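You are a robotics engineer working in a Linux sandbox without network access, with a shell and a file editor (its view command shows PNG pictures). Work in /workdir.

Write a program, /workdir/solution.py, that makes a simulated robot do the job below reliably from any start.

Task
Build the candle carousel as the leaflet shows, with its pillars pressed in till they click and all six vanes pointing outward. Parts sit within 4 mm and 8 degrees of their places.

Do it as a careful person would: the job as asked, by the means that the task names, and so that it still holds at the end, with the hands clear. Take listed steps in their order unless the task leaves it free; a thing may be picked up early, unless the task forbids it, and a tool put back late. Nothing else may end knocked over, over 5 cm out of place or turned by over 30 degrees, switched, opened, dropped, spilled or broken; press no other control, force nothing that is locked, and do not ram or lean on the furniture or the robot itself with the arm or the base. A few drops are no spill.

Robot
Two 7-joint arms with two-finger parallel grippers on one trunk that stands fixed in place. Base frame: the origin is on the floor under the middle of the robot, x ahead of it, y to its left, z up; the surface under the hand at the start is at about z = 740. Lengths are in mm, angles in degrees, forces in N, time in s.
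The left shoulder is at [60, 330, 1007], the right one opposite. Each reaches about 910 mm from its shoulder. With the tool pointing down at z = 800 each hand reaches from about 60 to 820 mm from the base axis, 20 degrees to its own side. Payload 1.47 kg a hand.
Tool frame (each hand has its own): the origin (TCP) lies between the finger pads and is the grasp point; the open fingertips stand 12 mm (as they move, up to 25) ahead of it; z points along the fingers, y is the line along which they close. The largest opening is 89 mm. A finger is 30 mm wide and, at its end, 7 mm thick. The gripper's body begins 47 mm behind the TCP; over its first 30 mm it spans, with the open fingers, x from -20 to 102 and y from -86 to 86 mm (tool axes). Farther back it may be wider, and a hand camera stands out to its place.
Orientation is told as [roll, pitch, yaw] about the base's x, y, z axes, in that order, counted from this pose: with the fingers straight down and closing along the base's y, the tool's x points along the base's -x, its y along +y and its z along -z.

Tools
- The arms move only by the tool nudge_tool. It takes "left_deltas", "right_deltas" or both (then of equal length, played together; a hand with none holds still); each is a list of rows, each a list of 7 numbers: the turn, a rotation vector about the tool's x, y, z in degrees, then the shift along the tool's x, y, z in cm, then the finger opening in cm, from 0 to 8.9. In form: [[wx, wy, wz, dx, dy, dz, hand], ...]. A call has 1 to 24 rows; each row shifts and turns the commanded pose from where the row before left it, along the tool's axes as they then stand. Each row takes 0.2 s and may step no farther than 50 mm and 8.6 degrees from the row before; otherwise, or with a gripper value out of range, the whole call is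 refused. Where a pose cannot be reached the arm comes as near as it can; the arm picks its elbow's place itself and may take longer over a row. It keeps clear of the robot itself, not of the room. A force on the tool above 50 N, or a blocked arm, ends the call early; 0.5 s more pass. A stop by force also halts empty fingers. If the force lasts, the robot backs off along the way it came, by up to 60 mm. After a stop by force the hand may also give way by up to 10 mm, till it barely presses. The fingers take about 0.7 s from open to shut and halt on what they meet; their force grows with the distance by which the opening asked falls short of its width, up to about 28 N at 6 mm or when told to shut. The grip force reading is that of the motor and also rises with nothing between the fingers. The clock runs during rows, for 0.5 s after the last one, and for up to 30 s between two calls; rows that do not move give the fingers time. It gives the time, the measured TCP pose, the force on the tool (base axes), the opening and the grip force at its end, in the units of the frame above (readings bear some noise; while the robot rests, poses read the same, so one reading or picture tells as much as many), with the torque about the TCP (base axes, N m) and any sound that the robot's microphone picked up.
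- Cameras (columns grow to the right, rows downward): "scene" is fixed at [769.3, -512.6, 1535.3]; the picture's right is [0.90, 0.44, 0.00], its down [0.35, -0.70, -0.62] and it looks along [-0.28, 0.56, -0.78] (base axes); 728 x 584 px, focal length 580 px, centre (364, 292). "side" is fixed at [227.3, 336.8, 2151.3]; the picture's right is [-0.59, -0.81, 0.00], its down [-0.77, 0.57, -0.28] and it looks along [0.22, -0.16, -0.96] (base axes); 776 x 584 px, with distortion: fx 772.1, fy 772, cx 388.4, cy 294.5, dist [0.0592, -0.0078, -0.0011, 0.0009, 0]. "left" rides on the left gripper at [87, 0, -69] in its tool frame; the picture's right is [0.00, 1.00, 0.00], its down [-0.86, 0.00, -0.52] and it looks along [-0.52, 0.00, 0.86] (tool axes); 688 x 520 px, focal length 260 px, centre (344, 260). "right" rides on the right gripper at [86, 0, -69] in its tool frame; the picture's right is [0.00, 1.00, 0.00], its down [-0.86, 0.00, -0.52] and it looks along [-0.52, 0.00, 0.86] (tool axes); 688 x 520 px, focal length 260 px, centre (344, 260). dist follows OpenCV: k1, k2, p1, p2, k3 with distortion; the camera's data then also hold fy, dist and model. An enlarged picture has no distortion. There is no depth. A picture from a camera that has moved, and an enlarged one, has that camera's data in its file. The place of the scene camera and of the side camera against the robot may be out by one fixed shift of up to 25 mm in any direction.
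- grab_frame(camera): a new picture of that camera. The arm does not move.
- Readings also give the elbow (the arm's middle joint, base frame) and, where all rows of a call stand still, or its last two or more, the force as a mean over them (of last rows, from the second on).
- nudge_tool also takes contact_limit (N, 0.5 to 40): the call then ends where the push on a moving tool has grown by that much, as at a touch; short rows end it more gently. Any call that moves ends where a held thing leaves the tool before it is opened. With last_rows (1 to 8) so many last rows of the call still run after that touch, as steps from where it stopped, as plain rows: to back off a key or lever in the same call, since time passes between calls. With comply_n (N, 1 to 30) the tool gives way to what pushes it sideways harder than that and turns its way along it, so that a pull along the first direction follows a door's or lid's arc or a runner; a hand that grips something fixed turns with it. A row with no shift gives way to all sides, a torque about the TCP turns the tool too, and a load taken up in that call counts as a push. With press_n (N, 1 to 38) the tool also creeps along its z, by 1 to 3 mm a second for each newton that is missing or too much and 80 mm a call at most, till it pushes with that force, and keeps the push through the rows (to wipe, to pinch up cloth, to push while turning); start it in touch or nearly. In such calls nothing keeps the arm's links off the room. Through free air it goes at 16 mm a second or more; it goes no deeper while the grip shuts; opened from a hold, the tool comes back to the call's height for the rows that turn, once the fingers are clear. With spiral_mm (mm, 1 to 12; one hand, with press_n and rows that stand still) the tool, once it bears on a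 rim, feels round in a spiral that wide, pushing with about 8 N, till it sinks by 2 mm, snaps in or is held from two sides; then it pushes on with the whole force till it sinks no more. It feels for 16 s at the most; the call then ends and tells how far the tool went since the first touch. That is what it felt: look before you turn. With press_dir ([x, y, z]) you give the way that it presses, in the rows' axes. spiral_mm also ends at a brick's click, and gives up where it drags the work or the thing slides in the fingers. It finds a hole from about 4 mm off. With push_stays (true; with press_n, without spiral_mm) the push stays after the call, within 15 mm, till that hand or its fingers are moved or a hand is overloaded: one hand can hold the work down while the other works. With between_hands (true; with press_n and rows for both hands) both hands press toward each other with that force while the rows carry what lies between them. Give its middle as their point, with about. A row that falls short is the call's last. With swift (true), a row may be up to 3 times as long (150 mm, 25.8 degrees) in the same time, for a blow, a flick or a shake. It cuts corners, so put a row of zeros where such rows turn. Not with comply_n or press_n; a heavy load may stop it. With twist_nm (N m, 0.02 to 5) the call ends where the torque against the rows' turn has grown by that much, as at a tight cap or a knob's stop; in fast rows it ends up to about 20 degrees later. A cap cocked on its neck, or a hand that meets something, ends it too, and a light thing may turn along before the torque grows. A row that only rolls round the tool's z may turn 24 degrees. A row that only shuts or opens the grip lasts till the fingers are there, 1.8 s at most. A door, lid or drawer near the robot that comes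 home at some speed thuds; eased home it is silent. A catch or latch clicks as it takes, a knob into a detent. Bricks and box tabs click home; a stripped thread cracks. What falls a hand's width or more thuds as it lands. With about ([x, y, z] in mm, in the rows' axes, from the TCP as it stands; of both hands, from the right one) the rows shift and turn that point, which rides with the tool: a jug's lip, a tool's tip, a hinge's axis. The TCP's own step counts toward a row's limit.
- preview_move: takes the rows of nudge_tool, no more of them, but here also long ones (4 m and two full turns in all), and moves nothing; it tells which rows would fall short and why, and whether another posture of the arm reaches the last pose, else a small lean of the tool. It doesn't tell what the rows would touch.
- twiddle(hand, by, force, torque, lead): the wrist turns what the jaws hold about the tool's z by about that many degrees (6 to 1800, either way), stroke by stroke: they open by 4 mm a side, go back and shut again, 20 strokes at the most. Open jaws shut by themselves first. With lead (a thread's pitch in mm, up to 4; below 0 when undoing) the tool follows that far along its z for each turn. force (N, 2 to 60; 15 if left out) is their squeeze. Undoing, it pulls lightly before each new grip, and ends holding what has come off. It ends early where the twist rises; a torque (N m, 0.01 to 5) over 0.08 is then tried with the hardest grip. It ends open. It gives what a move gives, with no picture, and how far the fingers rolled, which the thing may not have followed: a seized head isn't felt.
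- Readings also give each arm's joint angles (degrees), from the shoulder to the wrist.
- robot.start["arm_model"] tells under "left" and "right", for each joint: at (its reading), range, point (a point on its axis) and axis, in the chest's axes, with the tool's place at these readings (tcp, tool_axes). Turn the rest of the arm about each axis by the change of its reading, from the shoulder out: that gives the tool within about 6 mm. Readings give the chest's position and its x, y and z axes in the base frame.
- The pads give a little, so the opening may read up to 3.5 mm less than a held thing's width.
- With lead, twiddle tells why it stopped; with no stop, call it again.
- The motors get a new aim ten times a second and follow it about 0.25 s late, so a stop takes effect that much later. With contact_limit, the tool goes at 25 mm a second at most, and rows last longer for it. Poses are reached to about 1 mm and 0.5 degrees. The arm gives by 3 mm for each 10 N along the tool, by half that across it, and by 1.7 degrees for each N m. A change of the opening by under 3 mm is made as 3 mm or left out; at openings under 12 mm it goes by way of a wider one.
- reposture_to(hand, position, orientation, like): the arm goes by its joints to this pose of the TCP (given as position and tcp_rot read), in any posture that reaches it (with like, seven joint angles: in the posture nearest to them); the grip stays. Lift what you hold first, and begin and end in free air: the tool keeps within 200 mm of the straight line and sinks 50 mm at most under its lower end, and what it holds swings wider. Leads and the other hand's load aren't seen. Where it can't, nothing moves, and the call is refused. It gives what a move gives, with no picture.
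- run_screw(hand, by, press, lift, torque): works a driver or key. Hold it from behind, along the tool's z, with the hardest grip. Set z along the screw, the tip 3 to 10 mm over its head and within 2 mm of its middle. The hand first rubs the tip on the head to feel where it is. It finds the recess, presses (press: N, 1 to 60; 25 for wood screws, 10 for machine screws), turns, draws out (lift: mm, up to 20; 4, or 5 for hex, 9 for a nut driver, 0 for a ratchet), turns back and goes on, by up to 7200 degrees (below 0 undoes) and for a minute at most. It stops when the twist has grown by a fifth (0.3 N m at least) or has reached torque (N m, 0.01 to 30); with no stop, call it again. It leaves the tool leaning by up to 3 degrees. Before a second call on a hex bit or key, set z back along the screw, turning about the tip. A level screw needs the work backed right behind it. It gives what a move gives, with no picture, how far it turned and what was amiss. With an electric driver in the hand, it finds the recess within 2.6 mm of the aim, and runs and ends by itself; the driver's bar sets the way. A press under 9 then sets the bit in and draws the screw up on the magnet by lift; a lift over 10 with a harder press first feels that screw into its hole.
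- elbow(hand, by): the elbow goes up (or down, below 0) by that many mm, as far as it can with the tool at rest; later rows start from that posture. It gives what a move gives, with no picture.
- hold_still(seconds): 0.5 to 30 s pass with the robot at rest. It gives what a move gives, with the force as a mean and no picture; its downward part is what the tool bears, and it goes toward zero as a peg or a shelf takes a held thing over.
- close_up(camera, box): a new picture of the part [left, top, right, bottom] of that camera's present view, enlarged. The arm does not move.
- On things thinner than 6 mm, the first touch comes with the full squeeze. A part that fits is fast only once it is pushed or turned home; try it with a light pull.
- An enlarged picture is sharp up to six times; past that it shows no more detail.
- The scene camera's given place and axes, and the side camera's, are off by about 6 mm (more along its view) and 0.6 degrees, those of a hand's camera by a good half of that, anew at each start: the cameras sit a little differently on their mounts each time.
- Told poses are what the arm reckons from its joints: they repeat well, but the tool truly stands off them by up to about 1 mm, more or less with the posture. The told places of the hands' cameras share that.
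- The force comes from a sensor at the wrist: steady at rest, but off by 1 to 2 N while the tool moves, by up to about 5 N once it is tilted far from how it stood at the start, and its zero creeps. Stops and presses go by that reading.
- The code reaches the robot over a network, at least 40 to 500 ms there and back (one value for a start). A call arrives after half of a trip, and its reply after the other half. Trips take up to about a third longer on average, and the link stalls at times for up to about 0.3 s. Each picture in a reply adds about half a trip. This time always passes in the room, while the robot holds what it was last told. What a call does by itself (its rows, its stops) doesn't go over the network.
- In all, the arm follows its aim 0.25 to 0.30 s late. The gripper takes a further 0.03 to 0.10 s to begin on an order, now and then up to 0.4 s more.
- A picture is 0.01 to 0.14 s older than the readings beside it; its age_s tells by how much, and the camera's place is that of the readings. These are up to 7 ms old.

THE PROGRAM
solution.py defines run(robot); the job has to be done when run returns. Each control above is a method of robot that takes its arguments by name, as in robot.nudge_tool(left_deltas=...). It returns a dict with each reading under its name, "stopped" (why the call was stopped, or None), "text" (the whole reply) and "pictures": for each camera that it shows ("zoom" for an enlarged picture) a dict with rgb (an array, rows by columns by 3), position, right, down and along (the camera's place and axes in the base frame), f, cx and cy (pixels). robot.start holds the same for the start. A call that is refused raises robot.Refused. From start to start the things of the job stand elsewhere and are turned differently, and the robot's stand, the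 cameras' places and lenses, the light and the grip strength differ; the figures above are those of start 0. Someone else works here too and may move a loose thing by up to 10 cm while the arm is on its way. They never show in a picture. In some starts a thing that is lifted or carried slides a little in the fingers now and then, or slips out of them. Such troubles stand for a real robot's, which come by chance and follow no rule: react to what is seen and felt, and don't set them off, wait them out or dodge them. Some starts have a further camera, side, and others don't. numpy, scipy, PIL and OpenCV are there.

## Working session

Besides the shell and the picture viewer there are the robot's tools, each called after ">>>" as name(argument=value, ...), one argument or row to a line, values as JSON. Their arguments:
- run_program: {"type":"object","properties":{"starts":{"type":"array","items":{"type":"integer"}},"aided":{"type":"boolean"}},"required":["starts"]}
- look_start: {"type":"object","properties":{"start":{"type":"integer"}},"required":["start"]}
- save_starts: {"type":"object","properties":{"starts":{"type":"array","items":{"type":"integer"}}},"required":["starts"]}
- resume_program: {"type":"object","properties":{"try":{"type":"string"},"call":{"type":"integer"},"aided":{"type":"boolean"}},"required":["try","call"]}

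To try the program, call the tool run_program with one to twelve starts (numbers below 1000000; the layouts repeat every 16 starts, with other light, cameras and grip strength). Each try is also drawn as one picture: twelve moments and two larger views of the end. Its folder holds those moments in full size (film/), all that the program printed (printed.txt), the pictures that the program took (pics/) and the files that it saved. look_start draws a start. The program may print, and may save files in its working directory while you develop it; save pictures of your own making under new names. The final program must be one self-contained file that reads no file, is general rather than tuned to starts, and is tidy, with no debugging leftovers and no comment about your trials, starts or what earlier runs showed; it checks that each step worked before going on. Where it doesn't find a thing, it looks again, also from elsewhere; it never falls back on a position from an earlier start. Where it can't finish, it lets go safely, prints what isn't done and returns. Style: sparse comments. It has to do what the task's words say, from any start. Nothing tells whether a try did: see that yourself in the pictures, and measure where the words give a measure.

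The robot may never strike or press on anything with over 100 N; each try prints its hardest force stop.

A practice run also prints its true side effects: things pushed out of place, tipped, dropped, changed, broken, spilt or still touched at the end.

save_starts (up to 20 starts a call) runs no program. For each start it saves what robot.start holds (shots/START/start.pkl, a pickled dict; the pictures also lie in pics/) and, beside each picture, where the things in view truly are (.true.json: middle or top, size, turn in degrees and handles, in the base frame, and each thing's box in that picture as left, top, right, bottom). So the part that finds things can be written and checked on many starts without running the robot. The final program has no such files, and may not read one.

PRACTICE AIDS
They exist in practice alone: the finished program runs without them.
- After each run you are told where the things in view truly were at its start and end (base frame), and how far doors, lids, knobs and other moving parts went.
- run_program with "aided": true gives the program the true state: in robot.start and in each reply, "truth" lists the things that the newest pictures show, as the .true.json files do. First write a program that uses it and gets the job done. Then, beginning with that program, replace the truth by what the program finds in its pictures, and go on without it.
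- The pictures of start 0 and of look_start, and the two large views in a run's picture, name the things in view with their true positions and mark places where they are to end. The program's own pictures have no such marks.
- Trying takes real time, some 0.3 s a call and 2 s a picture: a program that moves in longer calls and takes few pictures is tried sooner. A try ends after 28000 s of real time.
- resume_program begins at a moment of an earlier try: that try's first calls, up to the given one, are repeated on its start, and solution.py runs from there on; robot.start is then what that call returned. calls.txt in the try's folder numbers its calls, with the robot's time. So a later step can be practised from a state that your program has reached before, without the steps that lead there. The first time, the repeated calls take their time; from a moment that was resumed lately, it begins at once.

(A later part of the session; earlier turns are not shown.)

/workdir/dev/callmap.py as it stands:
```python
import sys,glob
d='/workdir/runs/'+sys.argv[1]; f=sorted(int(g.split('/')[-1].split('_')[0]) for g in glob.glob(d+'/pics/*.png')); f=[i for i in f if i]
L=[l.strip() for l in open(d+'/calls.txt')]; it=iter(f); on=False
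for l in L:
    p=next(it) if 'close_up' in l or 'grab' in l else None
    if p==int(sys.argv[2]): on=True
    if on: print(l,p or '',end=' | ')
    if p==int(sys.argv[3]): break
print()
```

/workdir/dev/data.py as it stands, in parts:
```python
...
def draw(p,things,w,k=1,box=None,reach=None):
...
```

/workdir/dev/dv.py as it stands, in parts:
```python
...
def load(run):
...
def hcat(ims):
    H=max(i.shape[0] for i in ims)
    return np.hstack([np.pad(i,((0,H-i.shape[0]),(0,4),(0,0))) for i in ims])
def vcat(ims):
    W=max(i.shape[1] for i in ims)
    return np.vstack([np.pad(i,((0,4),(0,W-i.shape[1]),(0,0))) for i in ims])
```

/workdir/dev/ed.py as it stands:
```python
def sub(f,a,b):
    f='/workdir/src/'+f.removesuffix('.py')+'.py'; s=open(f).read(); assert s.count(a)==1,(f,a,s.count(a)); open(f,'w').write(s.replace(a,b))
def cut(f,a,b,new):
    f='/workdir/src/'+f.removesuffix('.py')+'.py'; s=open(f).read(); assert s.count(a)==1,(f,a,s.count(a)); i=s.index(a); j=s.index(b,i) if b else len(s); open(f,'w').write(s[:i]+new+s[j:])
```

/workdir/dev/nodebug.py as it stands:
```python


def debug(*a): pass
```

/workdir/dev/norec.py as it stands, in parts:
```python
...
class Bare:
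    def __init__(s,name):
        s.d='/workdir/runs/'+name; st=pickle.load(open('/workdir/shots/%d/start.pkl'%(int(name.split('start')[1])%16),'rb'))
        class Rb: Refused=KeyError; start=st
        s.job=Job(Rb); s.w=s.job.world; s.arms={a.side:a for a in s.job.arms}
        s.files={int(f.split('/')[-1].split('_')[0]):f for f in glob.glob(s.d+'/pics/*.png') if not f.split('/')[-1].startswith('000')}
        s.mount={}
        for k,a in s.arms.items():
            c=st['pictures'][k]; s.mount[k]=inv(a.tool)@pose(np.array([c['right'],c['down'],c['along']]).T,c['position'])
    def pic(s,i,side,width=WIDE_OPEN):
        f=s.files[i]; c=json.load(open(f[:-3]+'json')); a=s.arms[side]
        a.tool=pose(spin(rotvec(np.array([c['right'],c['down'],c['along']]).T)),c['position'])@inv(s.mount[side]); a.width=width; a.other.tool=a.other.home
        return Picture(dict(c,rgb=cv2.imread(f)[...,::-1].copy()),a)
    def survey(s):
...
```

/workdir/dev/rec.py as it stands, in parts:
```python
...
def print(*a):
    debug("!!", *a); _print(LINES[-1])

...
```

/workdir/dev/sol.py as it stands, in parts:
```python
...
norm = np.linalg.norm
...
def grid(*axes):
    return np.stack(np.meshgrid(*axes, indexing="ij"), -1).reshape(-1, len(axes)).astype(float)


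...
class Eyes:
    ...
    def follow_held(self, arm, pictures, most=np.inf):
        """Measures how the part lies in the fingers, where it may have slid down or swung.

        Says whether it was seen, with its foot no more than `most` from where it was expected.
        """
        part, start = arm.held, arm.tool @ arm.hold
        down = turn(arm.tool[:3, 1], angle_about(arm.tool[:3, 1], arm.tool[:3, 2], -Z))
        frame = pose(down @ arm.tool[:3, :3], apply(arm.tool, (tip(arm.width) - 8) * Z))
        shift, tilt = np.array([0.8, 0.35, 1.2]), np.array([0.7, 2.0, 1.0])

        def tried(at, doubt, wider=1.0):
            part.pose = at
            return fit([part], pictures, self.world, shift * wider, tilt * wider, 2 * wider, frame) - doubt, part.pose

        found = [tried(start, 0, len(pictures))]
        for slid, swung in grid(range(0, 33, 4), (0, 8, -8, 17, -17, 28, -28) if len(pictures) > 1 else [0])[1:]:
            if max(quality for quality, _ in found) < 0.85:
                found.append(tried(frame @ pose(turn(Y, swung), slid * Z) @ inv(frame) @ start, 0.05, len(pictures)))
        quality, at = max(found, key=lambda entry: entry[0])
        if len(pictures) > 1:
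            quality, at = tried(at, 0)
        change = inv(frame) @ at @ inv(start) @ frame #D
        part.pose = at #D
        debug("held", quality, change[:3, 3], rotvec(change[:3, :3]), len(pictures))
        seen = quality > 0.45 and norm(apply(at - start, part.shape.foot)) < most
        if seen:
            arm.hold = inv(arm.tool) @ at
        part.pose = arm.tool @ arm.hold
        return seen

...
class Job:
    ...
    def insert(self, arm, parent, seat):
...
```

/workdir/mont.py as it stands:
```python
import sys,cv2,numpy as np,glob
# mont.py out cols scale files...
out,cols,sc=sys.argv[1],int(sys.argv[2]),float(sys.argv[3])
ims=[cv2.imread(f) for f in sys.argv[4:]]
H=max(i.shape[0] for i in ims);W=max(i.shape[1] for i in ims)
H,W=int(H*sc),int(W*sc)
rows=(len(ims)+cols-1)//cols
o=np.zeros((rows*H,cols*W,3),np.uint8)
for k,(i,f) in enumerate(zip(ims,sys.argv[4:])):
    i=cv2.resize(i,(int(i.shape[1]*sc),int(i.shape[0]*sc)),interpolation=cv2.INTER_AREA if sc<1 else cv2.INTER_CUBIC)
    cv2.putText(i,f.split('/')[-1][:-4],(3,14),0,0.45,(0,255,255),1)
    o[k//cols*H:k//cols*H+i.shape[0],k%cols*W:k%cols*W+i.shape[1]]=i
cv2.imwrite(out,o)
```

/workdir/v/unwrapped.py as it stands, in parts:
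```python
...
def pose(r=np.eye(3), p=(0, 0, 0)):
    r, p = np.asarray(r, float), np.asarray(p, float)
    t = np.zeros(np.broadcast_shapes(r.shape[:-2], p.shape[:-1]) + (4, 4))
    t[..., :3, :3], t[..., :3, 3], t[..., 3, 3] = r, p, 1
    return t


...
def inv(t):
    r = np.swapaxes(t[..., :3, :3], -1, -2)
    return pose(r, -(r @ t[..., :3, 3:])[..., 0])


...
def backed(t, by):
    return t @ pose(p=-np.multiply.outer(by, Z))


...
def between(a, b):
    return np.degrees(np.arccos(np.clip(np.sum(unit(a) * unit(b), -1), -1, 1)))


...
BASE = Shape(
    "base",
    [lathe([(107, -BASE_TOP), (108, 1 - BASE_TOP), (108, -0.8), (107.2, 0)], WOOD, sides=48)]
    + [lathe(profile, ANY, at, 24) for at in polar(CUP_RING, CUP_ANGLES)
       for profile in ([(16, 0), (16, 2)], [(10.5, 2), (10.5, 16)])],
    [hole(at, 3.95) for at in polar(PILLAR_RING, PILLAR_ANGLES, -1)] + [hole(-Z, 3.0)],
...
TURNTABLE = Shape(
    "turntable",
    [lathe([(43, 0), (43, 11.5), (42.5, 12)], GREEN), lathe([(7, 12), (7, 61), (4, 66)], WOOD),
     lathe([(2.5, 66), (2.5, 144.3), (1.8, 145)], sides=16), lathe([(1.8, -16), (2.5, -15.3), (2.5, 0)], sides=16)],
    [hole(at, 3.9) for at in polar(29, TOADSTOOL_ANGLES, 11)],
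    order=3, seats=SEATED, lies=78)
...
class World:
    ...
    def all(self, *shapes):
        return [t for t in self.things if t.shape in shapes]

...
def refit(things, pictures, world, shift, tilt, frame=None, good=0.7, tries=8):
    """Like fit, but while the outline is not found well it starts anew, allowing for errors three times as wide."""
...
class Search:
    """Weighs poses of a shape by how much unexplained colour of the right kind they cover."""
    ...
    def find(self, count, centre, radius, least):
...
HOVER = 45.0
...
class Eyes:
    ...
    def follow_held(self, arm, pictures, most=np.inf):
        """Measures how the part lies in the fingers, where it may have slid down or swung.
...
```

View /workdir/v/a.png

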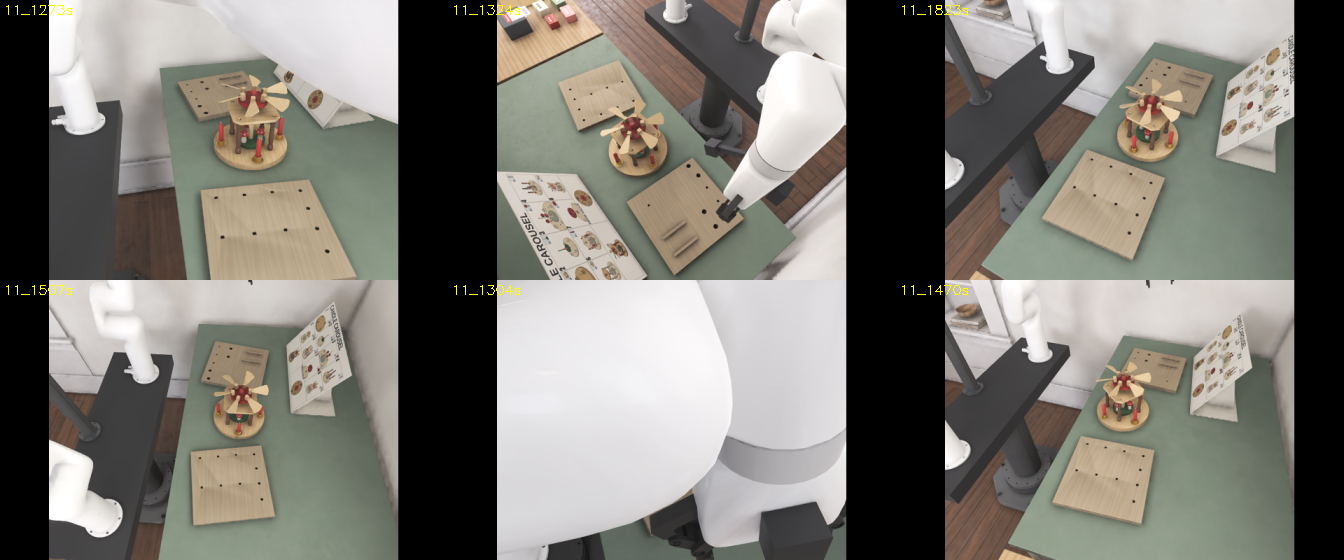

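View /workdir/v/b.png

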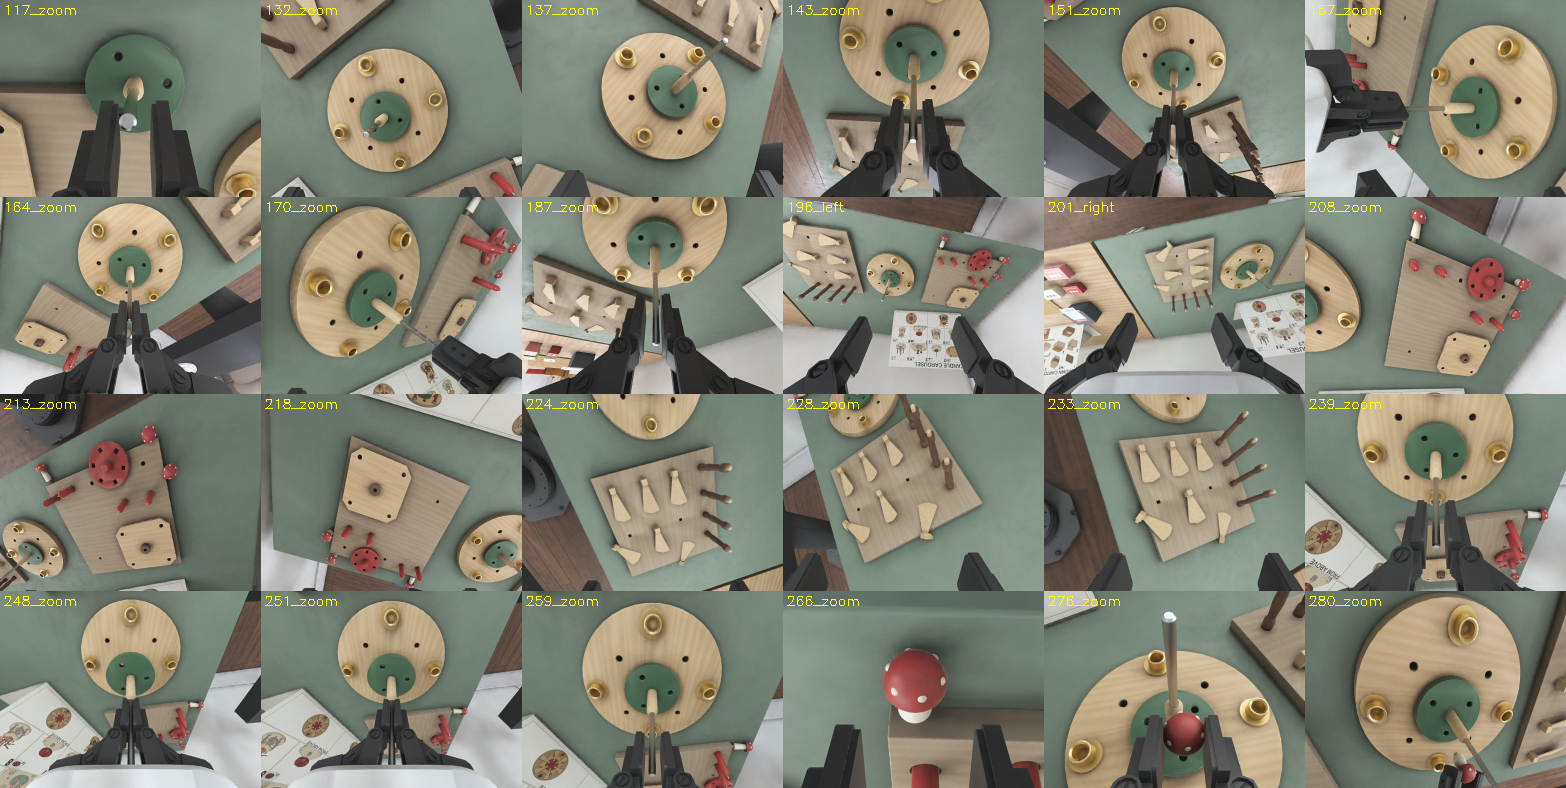

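```bash
cd /workdir/dev && cat ../runs/049_start82/pics/000_scene.json | cut -c1-50; echo; python3 callmap.py 049_start80 117 187 2>&1 | tr '\n' ';' | cut -c1-1500; cat > t43.py <<'EOF'
from norec import *
sol.debug=print
b=Bare('049_start80'); b.survey(); w=b.w; base=w.all(BASE)[0]; e=b.job.eyes; e.base=base; e.height=base.pose[2,3]
print(base.pose[:3,3])
for i in (132,137,143,151,157,164,170,187):
    c=json.load(open(b.files[i][:-3]+'json')); print(i,c['position'],c['along'])
ps=[b.pic(i,'left') for i in (132,137)]
Search(TURNTABLE,ps,w).find(1,base.pose[:2,3],260,0.6); t=w.all(TURNTABLE)[0]; print('found',(inv(base.pose)@t.pose)[:3,3],between(t.pose[:3,2],Z),t.quality)
ims=[draw(p,[t],w,1,None) for p in ps]
a=b.arms['left']; p=b.pic(143,'left',14); print('pick',refit([t],[p],w,(2,2,.5),(1.2,1.2,3))); ims.append(draw(p,[t],w,1,None))
a.hold=inv(backed(a.tool,-HOVER))@t.pose; a.held=t; t.hand=a; print('hold',inv(a.hold)[:3,3],between(a.hold[:3,2],-Z))
q=b.pic(157,'right'); p=b.pic(151,'left',5.5); t.pose=a.tool@a.hold; print('believed',(inv(base.pose)@t.pose)[:3,3],between(t.pose[:3,2],Z))
ims+=[draw(x,[t],w,1,None) for x in (p,q)]
print(e.follow_held(a,[p,q])); ims.append(draw(q,[t],w,1,None))
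cv2.imwrite('/workdir/v/a.png',cv2.resize(vcat([hcat(ims[:3]),hcat(ims[3:])]),None,fx=.75,fy=.75))
EOF
OPENBLAS_NUM_THREADS=1 python3 t43.py
```

```text
{"position": [225.8, -713.2, 1416.6], "right": [0.

94 194.9 s close_up 117 | 95 199.5 s nudge_tool  | 96 200.7 s nudge_tool  | 97 203.0 s nudge_tool  | 98 203.8 s preview_move  | 99 209.6 s nudge_tool  | 100 210.9 s hold_still  | 101 212.5 s elbow  | 102 213.0 s preview_move  | 103 214.6 s nudge_tool  | 104 215.1 s preview_move  | 105 217.2 s nudge_tool  | 106 218.8 s nudge_tool  | 107 220.1 s hold_still  | 108 220.5 s close_up 132 | 109 221.2 s preview_move  | 110 224.7 s nudge_tool  | 111 226.1 s hold_still  | 112 226.4 s close_up 137 | 113 231.9 s preview_move  | 114 237.6 s nudge_tool  | 115 240.0 s nudge_tool  | 116 241.3 s hold_still  | 117 241.6 s close_up 143 | 118 246.1 s nudge_tool  | 119 247.4 s nudge_tool  | 120 249.7 s nudge_tool  | 121 250.7 s preview_move  | 122 253.0 s nudge_tool  | 123 254.3 s hold_still  | 124 254.6 s close_up 151 | 125 257.2 s elbow  | 126 257.8 s preview_move  | 127 262.9 s nudge_tool  | 128 264.3 s hold_still  | 129 264.7 s close_up 157 | 130 265.6 s preview_move  | 131 270.9 s nudge_tool  | 132 282.4 s preview_move  | 133 286.4 s nudge_tool  | 134 287.7 s hold_still  | 135 288.0 s close_up 164 | 136 289.8 s preview_move  | 137 296.2 s nudge_tool  | 138 299.7 s nudge_tool  | 139 301.1 s hold_still  | 140 301.3 s close_up 170 | 141 302.3 s preview_move  | 142 308.8 s nudge_tool  | 143 312.3 s nudge_tool  | 144 324.5 s preview_move  | 145 328.0 s nudge_tool  | 146 328.5 s preview_move  | 147 330.0 s nudge_tool  | 148 335.2 s nudge_tool  | 149 336.5 s nudge_tool  | 150 338.5 s nudge_tool  | 
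[588.16 112.44 759.81]
132 [532.6, 98.2, 1083.0] [0.2554, 0.2056, -0.9447]
137 [645.2, 261.2, 1046.9] [-0.2582, -0.2866, -0.9226]
143 [579.3, 198.8, 977.4] [0.0601, -0.5142, -0.8556]
151 [624.7, 190.6, 985.4] [-0.2131, -0.472, -0.8554]
157 [677.9, -51.0, 1007.1] [-0.485, 0.4784, -0.732]
164 [646.0, 48.7, 986.3] [-0.347, 0.3788, -0.858]
170 [499.2, -97.0, 961.8] [0.4876, 0.7305, -0.4782]
187 [520.2, 205.8, 945.7] [0.4281, -0.5778, -0.6949]
found [0.62 0.86 0.6 ] 0.31105664032052177 0.8386436562168231
pick 0.7711931537613841
hold [  0.05  -0.42 101.92] 0.36774386115721797
believed [ 0.96 -0.23 53.47] 0.5644689281273637
held 0.3632206631599561 [ 0.1  -0.23 36.03] [ 0.52 -0.54  0.14] 2
False
```

View /workdir/v/a.png

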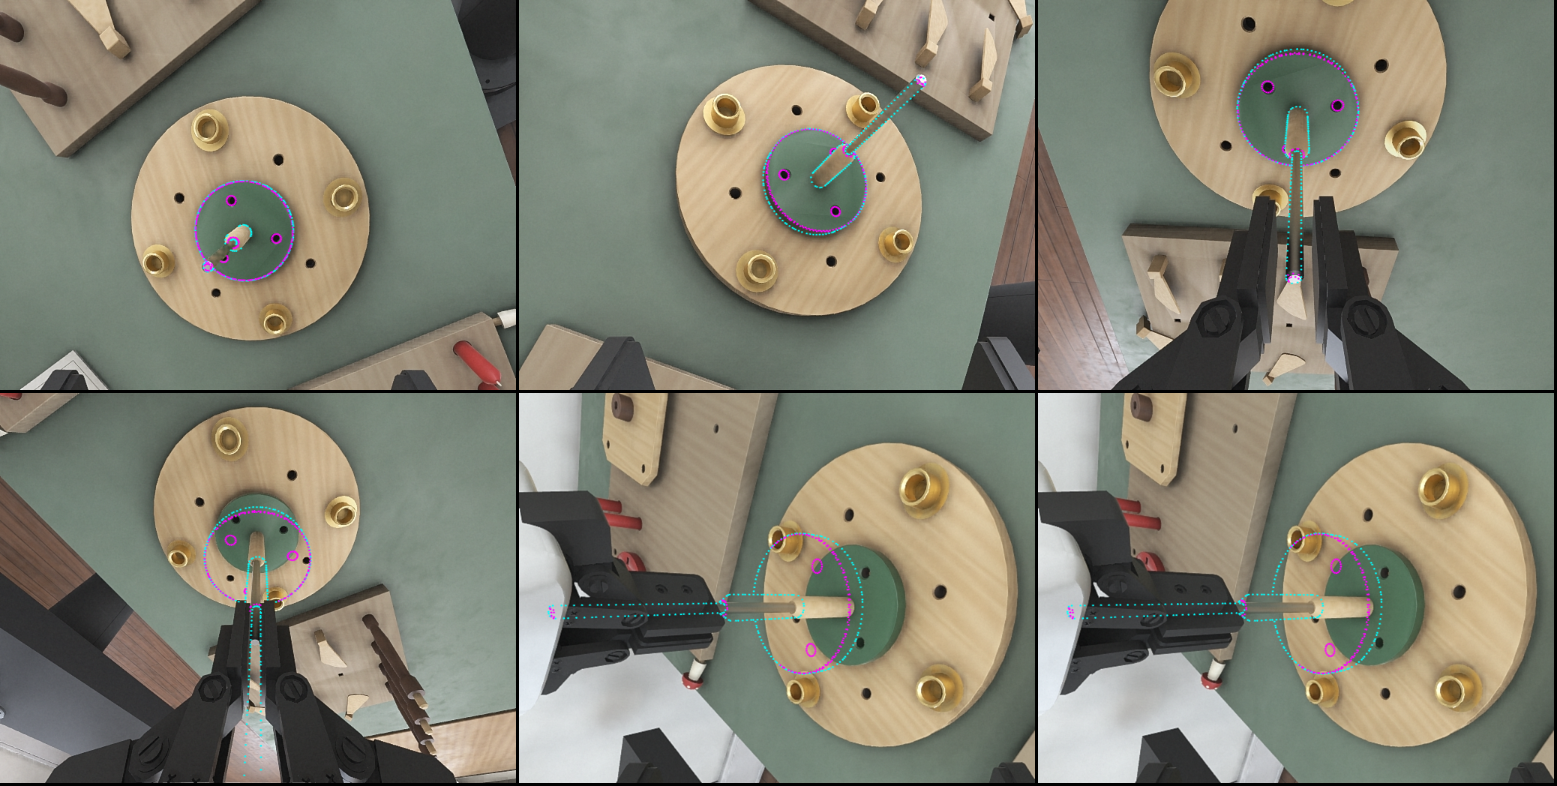

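```bash
cd /workdir && python3 - <<'EOF'
import sys; sys.path.insert(0,'dev')
from ed import *
sub('88_eyes','''        found = [tried(start, 0, len(pictures))]
        for slid, swung in grid(range(0, 33, 4), (0, 8, -8, 17, -17, 28, -28) if len(pictures) > 1 else [0])[1:]:
''','''        found = [tried(start, 0, len(pictures))]
        slides = np.arange(0, max(33, 0.4 * norm(part.shape.top - part.shape.foot)), 4)
        for slid, swung in grid(slides, (0, 8, -8, 17, -17, 28, -28) if len(pictures) > 1 else [0])[1:]:
''')
EOF
cat src/*.py dev/nodebug.py > dev/sol.py; cd dev; time OPENBLAS_NUM_THREADS=1 python3 t43.py | tail -3
```

```text
believed [ 0.96 -0.23 53.47] 0.5644689281273637
held 0.6267565440026486 [ 0.58 -0.44 52.77] [ 0.89 -0.26 -2.67] 2
True
real	0m29.007s
user	0m28.550s
sys	0m0.375s
```

```bash
cd /workdir && python3 dev/final.py /workdir/solution.py; cp -r src src_050; cp solution.py keep/final_050.py; diff keep/final_049.py solution.py
```

```text
2404 lines, longest 120 over 140: 0
1953c1953,1954
<         for slid, swung in grid(range(0, 33, 4), (0, 8, -8, 17, -17, 28, -28) if len(pictures) > 1 else [0])[1:]:
---
>         slides = np.arange(0, max(33, 0.4 * norm(part.shape.top - part.shape.foot)), 4)
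>         for slid, swung in grid(slides, (0, 8, -8, 17, -17, 28, -28) if len(pictures) > 1 else [0])[1:]:
```

>>> run_program(
  starts=[84,85,86,87,88,89],
)

```text
start 84: the program ran to its end; ended at 1864 s after 696 calls; force stops 0; side effects: none; picture: runs/050_start84/film.png
truly, at the start (base frame, mm): carousel base middle [639.0, -51.0, 758.0], turned -94.0 degrees; green turntable middle [717.0, 153.0, 823.0], turned -98.0 degrees; red toadstool middle [553.0, 418.0, 750.0], turned 2.0 degrees; red toadstool middle [541.0, 302.0, 772.0], turned -98.0 degrees; red toadstool middle [533.0, 245.0, 772.0], turned -98.0 degrees; carousel top plate middle [717.0, 299.0, 777.0], turned -98.0 degrees; red fan hub middle [609.0, 146.0, 774.0], turned 3.0 degrees; fan vane middle [519.0, -207.0, 755.0], turned -29.0 degrees; fan vane middle [605.0, -460.0, 755.0], turned 48.0 degrees; fan vane middle [598.0, -256.0, 763.0], turned -96.0 degrees; fan vane middle [587.0, -370.0, 763.0], turned -96.0 degrees; fan vane middle [668.0, -262.0, 763.0], turned -96.0 degrees; fan vane middle [657.0, -377.0, 763.0], turned -96.0 degrees; thin red candle middle [608.0, 352.0, 779.0], turned -98.0 degrees; thin red candle middle [600.0, 294.0, 779.0], turned -98.0 degrees; thin red candle middle [522.0, 194.0, 779.0], turned -98.0 degrees
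truly, at the end (base frame, mm): carousel base middle [639.0, -51.0, 758.0], turned -94.0 degrees; green turntable middle [639.0, -51.0, 827.0], turned -100.0 degrees; red toadstool middle [630.0, -25.0, 787.0], turned -79.0 degrees; red toadstool middle [621.0, -72.0, 787.0], turned 26.0 degrees; red toadstool middle [667.0, -56.0, 787.0], turned -40.0 degrees; carousel top plate middle [640.0, -52.0, 876.0], turned -94.0 degrees; red fan hub middle [639.0, -51.0, 913.0], turned 13.0 degrees; fan vane middle [577.0, -66.0, 912.0], turned -167.0 degrees; fan vane middle [621.0, -113.0, 912.0], turned -107.0 degrees; fan vane middle [702.0, -36.0, 912.0], turned 13.0 degrees; fan vane middle [658.0, 10.0, 912.0], turned 73.0 degrees; fan vane middle [683.0, -98.0, 912.0], turned -47.0 degrees; fan vane middle [595.0, -5.0, 912.0], turned 134.0 degrees; thin red candle middle [645.0, 36.0, 797.0], turned 75.0 degrees; thin red candle middle [551.0, -46.0, 797.0], turned 153.0 degrees; thin red candle middle [727.0, -58.0, 797.0], turned -172.0 degrees
Setback: the toadstool has to be grasped in another way
Setback: the hub is no longer where it was
The carousel is built.

start 85: the program ran to its end; ended at 1751 s after 735 calls; force stops 0; side effects: none; picture: runs/050_start85/film.png
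truly, at the start (base frame, mm): carousel base middle [588.0, 35.0, 758.0], turned -104.0 degrees; green turntable middle [656.0, 277.0, 823.0], turned -84.0 degrees; red toadstool middle [410.0, 243.0, 750.0], turned -88.0 degrees; red toadstool middle [392.0, 389.0, 750.0], turned -96.0 degrees; red toadstool middle [417.0, 185.0, 763.0], turned 122.0 degrees; carousel top plate middle [621.0, 418.0, 777.0], turned -84.0 degrees; red fan hub middle [538.0, 274.0, 774.0], turned -84.0 degrees; fan vane middle [436.0, -218.0, 755.0], turned -38.0 degrees; fan vane middle [432.0, -361.0, 755.0], turned -61.0 degrees; fan vane middle [526.0, -196.0, 763.0], turned -88.0 degrees; fan vane middle [531.0, -311.0, 763.0], turned -88.0 degrees; fan vane middle [596.0, -194.0, 763.0], turned -88.0 degrees; fan vane middle [601.0, -308.0, 763.0], turned -88.0 degrees; thin red candle middle [502.0, 443.0, 779.0], turned -84.0 degrees; thin red candle middle [508.0, 385.0, 779.0], turned -84.0 degrees; thin red candle middle [457.0, 269.0, 779.0], turned -84.0 degrees
truly, at the end (base frame, mm): carousel base middle [588.0, 35.0, 758.0], turned -104.0 degrees; green turntable middle [588.0, 35.0, 827.0], turned -12.0 degrees; red toadstool middle [561.0, 26.0, 787.0], turned 61.0 degrees; red toadstool middle [594.0, 62.0, 787.0], turned -15.0 degrees; red toadstool middle [608.0, 16.0, 787.0], turned -144.0 degrees; carousel top plate middle [588.0, 34.0, 876.0], turned 166.0 degrees; red fan hub middle [588.0, 35.0, 913.0], turned 141.0 degrees; fan vane middle [527.0, 12.0, 912.0], turned -159.0 degrees; fan vane middle [577.0, -29.0, 912.0], turned -99.0 degrees; fan vane middle [538.0, 75.0, 912.0], turned 141.0 degrees; fan vane middle [598.0, 98.0, 912.0], turned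 81.0 degrees; fan vane middle [648.0, 57.0, 912.0], turned 21.0 degrees; fan vane middle [637.0, -6.0, 912.0], turned -39.0 degrees; thin red candle middle [566.0, -51.0, 797.0], turned -153.0 degrees; thin red candle middle [610.0, 120.0, 797.0], turned -115.0 degrees; thin red candle middle [673.0, 13.0, 797.0], turned -1.0 degrees
Setback: the turntable has swung in the fingers
The carousel is built.

start 86: the program ran to its end; ended at 1628 s after 727 calls; force stops 0; side effects: none; picture: runs/050_start86/film.png
truly, at the start (base frame, mm): carousel base middle [495.0, -24.0, 758.0], turned -95.0 degrees; green turntable middle [575.0, 178.0, 823.0], turned -94.0 degrees; red toadstool middle [320.0, 388.0, 763.0], turned -48.0 degrees; red toadstool middle [318.0, 326.0, 763.0], turned 2.0 degrees; red toadstool middle [317.0, 137.0, 763.0], turned 85.0 degrees; carousel top plate middle [564.0, 323.0, 777.0], turned -94.0 degrees; red fan hub middle [459.0, 195.0, 774.0], turned -94.0 degrees; fan vane middle [331.0, -381.0, 752.0], turned 74.0 degrees; fan vane middle [380.0, -375.0, 763.0], turned -87.0 degrees; fan vane middle [443.0, -256.0, 763.0], turned -87.0 degrees; fan vane middle [450.0, -371.0, 763.0], turned -87.0 degrees; fan vane middle [513.0, -251.0, 763.0], turned -86.0 degrees; fan vane middle [478.0, -482.0, 752.0], turned -7.0 degrees; thin red candle middle [452.0, 368.0, 779.0], turned -94.0 degrees; thin red candle middle [448.0, 310.0, 779.0], turned -94.0 degrees; thin red candle middle [377.0, 205.0, 779.0], turned -94.0 degrees
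truly, at the end (base frame, mm): carousel base middle [495.0, -24.0, 758.0], turned -95.0 degrees; green turntable middle [495.0, -24.0, 827.0], turned -5.0 degrees; red toadstool middle [497.0, 4.0, 787.0], turned 165.0 degrees; red toadstool middle [518.0, -40.0, 787.0], turned 39.0 degrees; red toadstool middle [470.0, -36.0, 787.0], turned -15.0 degrees; carousel top plate middle [495.0, -23.0, 876.0], turned -5.0 degrees; red fan hub middle [495.0, -24.0, 913.0], turned -52.0 degrees; fan vane middle [456.0, 26.0, 912.0], turned 128.0 degrees; fan vane middle [432.0, -34.0, 912.0], turned -172.0 degrees; fan vane middle [535.0, -74.0, 912.0], turned -52.0 degrees; fan vane middle [519.0, 36.0, 912.0], turned 68.0 degrees; fan vane middle [471.0, -84.0, 912.0], turned -112.0 degrees; fan vane middle [559.0, -15.0, 912.0], turned 8.0 degrees; thin red candle middle [503.0, 64.0, 797.0], turned 43.0 degrees; thin red candle middle [583.0, -31.0, 797.0], turned 26.0 degrees; thin red candle middle [488.0, -112.0, 797.0], turned -169.0 degrees
Setback: the vane slipped out of the fingers
Setback: the vane slipped out of the fingers
The carousel is built.

start 87: the program ran to its end; ended at 1329 s after 667 calls; force stops 0; side effects: none; picture: runs/050_start87/film.png
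truly, at the start (base frame, mm): carousel base middle [444.0, 97.0, 758.0], turned -113.0 degrees; green turntable middle [555.0, 338.0, 823.0], turned -90.0 degrees; red toadstool middle [395.0, 568.0, 763.0], turned -47.0 degrees; red toadstool middle [327.0, 569.0, 763.0], turned -73.0 degrees; red toadstool middle [275.0, 399.0, 763.0], turned -119.0 degrees; carousel top plate middle [535.0, 482.0, 777.0], turned -90.0 degrees; red fan hub middle [438.0, 348.0, 774.0], turned -90.0 degrees; fan vane middle [358.0, -154.0, 763.0], turned -83.0 degrees; fan vane middle [325.0, -289.0, 750.0], turned 77.0 degrees; fan vane middle [428.0, -145.0, 763.0], turned -83.0 degrees; fan vane middle [442.0, -259.0, 763.0], turned -83.0 degrees; fan vane middle [497.0, -136.0, 763.0], turned -83.0 degrees; fan vane middle [512.0, -250.0, 763.0], turned -83.0 degrees; thin red candle middle [420.0, 520.0, 779.0], turned -90.0 degrees; thin red candle middle [420.0, 462.0, 779.0], turned -90.0 degrees; thin red candle middle [356.0, 352.0, 779.0], turned -90.0 degrees
truly, at the end (base frame, mm): carousel base middle [445.0, 97.0, 758.0], turned -114.0 degrees; green turntable middle [444.0, 97.0, 827.0], turned 21.0 degrees; red toadstool middle [427.0, 76.0, 787.0], turned 84.0 degrees; red toadstool middle [472.0, 93.0, 787.0], turned -160.0 degrees; red toadstool middle [435.0, 123.0, 787.0], turned -94.0 degrees; carousel top plate middle [445.0, 97.0, 876.0], turned 157.0 degrees; red fan hub middle [444.0, 97.0, 913.0], turned -68.0 degrees; fan vane middle [405.0, 46.0, 912.0], turned -128.0 degrees; fan vane middle [508.0, 88.0, 912.0], turned -8.0 degrees; fan vane middle [420.0, 157.0, 912.0], turned 112.0 degrees; fan vane middle [484.0, 148.0, 912.0], turned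 52.0 degrees; fan vane middle [468.0, 37.0, 912.0], turned -68.0 degrees; fan vane middle [381.0, 106.0, 912.0], turned 172.0 degrees; thin red candle middle [409.0, 16.0, 797.0], turned 42.0 degrees; thin red candle middle [364.0, 132.0, 797.0], turned 142.0 degrees; thin red candle middle [480.0, 178.0, 797.0], turned -36.0 degrees
The carousel is built.

start 88: the program ran to its end; ended at 1615 s after 696 calls; force stops 0; side effects: none; picture: runs/050_start88/film.png
truly, at the start (base frame, mm): carousel base middle [465.0, 51.0, 758.0], turned -82.0 degrees; green turntable middle [532.0, 284.0, 823.0], turned -90.0 degrees; red toadstool middle [338.0, 467.0, 772.0], turned -90.0 degrees; red toadstool middle [338.0, 409.0, 772.0], turned -90.0 degrees; red toadstool middle [298.0, 410.0, 763.0], turned 79.0 degrees; carousel top plate middle [513.0, 428.0, 777.0], turned -90.0 degrees; red fan hub middle [435.0, 306.0, 774.0], turned 89.0 degrees; fan vane middle [328.0, -208.0, 763.0], turned -98.0 degrees; fan vane middle [313.0, -322.0, 763.0], turned -98.0 degrees; fan vane middle [398.0, -217.0, 763.0], turned -98.0 degrees; fan vane middle [379.0, -410.0, 755.0], turned 39.0 degrees; fan vane middle [467.0, -227.0, 763.0], turned -98.0 degrees; fan vane middle [407.0, -138.0, 752.0], turned 168.0 degrees; thin red candle middle [398.0, 467.0, 779.0], turned -90.0 degrees; thin red candle middle [398.0, 409.0, 779.0], turned -90.0 degrees; thin red candle middle [333.0, 299.0, 779.0], turned -90.0 degrees
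truly, at the end (base frame, mm): carousel base middle [465.0, 52.0, 758.0], turned -82.0 degrees; green turntable middle [465.0, 52.0, 827.0], turned -83.0 degrees; red toadstool middle [454.0, 26.0, 787.0], turned 145.0 degrees; red toadstool middle [493.0, 55.0, 787.0], turned -26.0 degrees; red toadstool middle [449.0, 74.0, 787.0], turned -153.0 degrees; carousel top plate middle [464.0, 51.0, 876.0], turned -82.0 degrees; red fan hub middle [466.0, 51.0, 913.0], turned -53.0 degrees; fan vane middle [505.0, 0.0, 912.0], turned -53.0 degrees; fan vane middle [441.0, -8.0, 912.0], turned -113.0 degrees; fan vane middle [427.0, 103.0, 912.0], turned 127.0 degrees; fan vane middle [490.0, 111.0, 912.0], turned 67.0 degrees; fan vane middle [529.0, 59.0, 912.0], turned 7.0 degrees; fan vane middle [402.0, 43.0, 912.0], turned -173.0 degrees; thin red candle middle [453.0, 139.0, 797.0], turned 42.0 degrees; thin red candle middle [552.0, 64.0, 797.0], turned -106.0 degrees; thin red candle middle [378.0, 39.0, 797.0], turned 70.0 degrees
The carousel is built.

start 89: the program ran to its end; ended at 1509 s after 701 calls; force stops 0; side effects: none; picture: runs/050_start89/film.png
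truly, at the start (base frame, mm): carousel base middle [504.0, 135.0, 758.0], turned -87.0 degrees; green turntable middle [566.0, 321.0, 823.0], turned -93.0 degrees; red toadstool middle [410.0, 570.0, 750.0], turned 171.0 degrees; red toadstool middle [316.0, 507.0, 763.0], turned 25.0 degrees; red toadstool middle [317.0, 295.0, 763.0], turned 127.0 degrees; carousel top plate middle [554.0, 465.0, 777.0], turned -93.0 degrees; red fan hub middle [449.0, 337.0, 774.0], turned -93.0 degrees; fan vane middle [339.0, -58.0, 752.0], turned 15.0 degrees; fan vane middle [350.0, -250.0, 763.0], turned -97.0 degrees; fan vane middle [434.0, -144.0, 763.0], turned -97.0 degrees; fan vane middle [420.0, -258.0, 763.0], turned -97.0 degrees; fan vane middle [503.0, -153.0, 763.0], turned -97.0 degrees; fan vane middle [489.0, -267.0, 763.0], turned -97.0 degrees; thin red candle middle [441.0, 510.0, 779.0], turned -93.0 degrees; thin red candle middle [438.0, 452.0, 779.0], turned -93.0 degrees; thin red candle middle [368.0, 346.0, 779.0], turned -93.0 degrees
truly, at the end (base frame, mm): carousel base middle [504.0, 135.0, 758.0], turned -87.0 degrees; green turntable middle [504.0, 135.0, 827.0], turned -17.0 degrees; red toadstool middle [523.0, 114.0, 787.0], turned -175.0 degrees; red toadstool middle [477.0, 128.0, 787.0], turned 168.0 degrees; red toadstool middle [512.0, 161.0, 787.0], turned -14.0 degrees; carousel top plate middle [504.0, 134.0, 876.0], turned 93.0 degrees; red fan hub middle [504.0, 135.0, 913.0], turned 116.0 degrees; fan vane middle [468.0, 81.0, 912.0], turned -124.0 degrees; fan vane middle [440.0, 139.0, 912.0], turned 176.0 degrees; fan vane middle [532.0, 77.0, 912.0], turned -64.0 degrees; fan vane middle [540.0, 188.0, 912.0],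 turned 56.0 degrees; fan vane middle [568.0, 130.0, 912.0], turned -4.0 degrees; fan vane middle [476.0, 192.0, 912.0], turned 116.0 degrees; thin red candle middle [416.0, 130.0, 797.0], turned 39.0 degrees; thin red candle middle [592.0, 139.0, 797.0], turned 176.0 degrees; thin red candle middle [500.0, 222.0, 797.0], turned -1.0 degrees
Setback: the toadstool has to be grasped in another way
The carousel is built.
```

```bash
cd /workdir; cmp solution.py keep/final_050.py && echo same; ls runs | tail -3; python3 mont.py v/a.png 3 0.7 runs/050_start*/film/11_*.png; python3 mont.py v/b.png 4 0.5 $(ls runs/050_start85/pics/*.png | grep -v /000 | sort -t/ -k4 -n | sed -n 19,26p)
```

```text
same
050_start87
050_start88
050_start89
```

View /workdir/v/a.png

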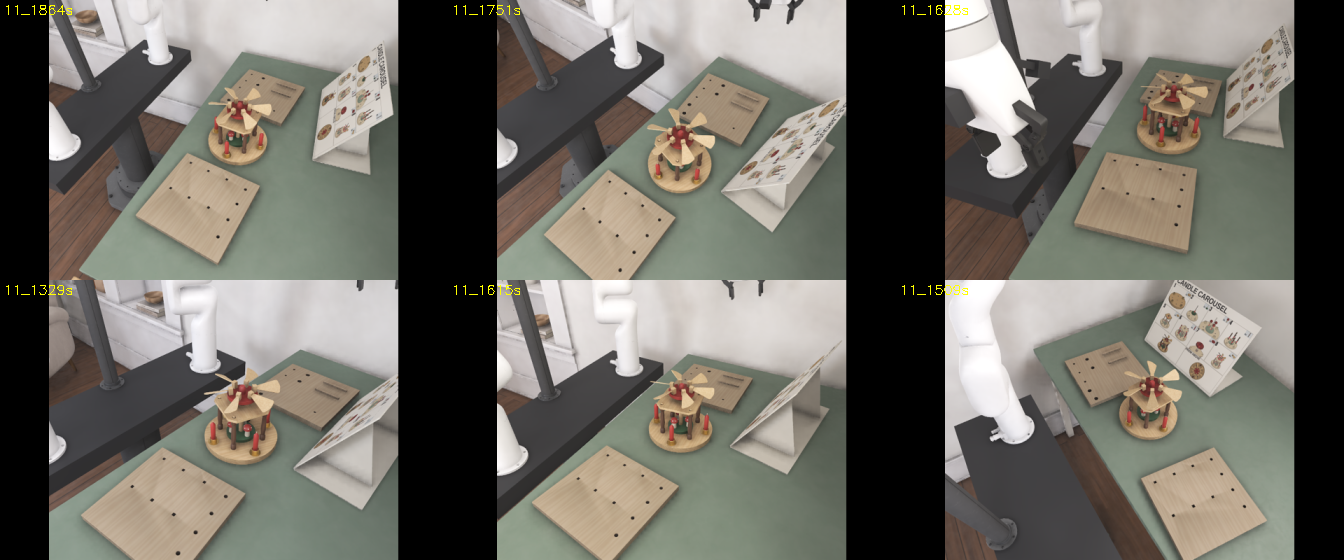

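View /workdir/v/b.png

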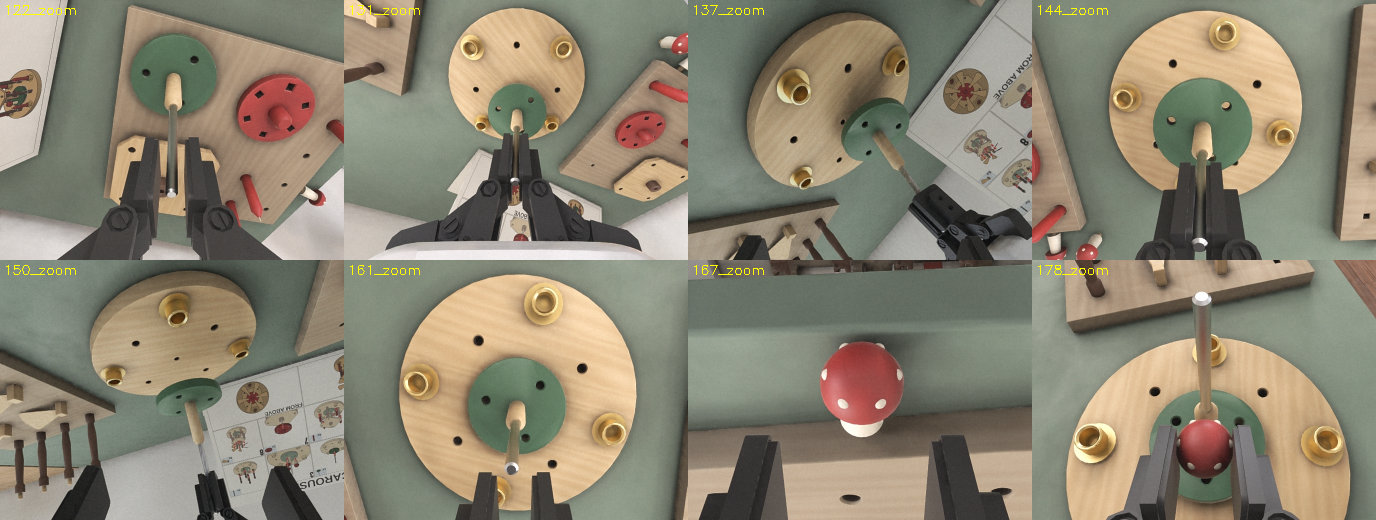

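```bash
cd /workdir && cmp solution.py keep/final_050.py && echo same && wc solution.py && grep -n "open(\|pickle\|imwrite\|truth" solution.py | head
```

```text
same
  2403  14868 125464 solution.py
1710:def ways_to_the_open(arm, part):
1725:    ways, tolls = ways_to_the_open(arm, part)
```

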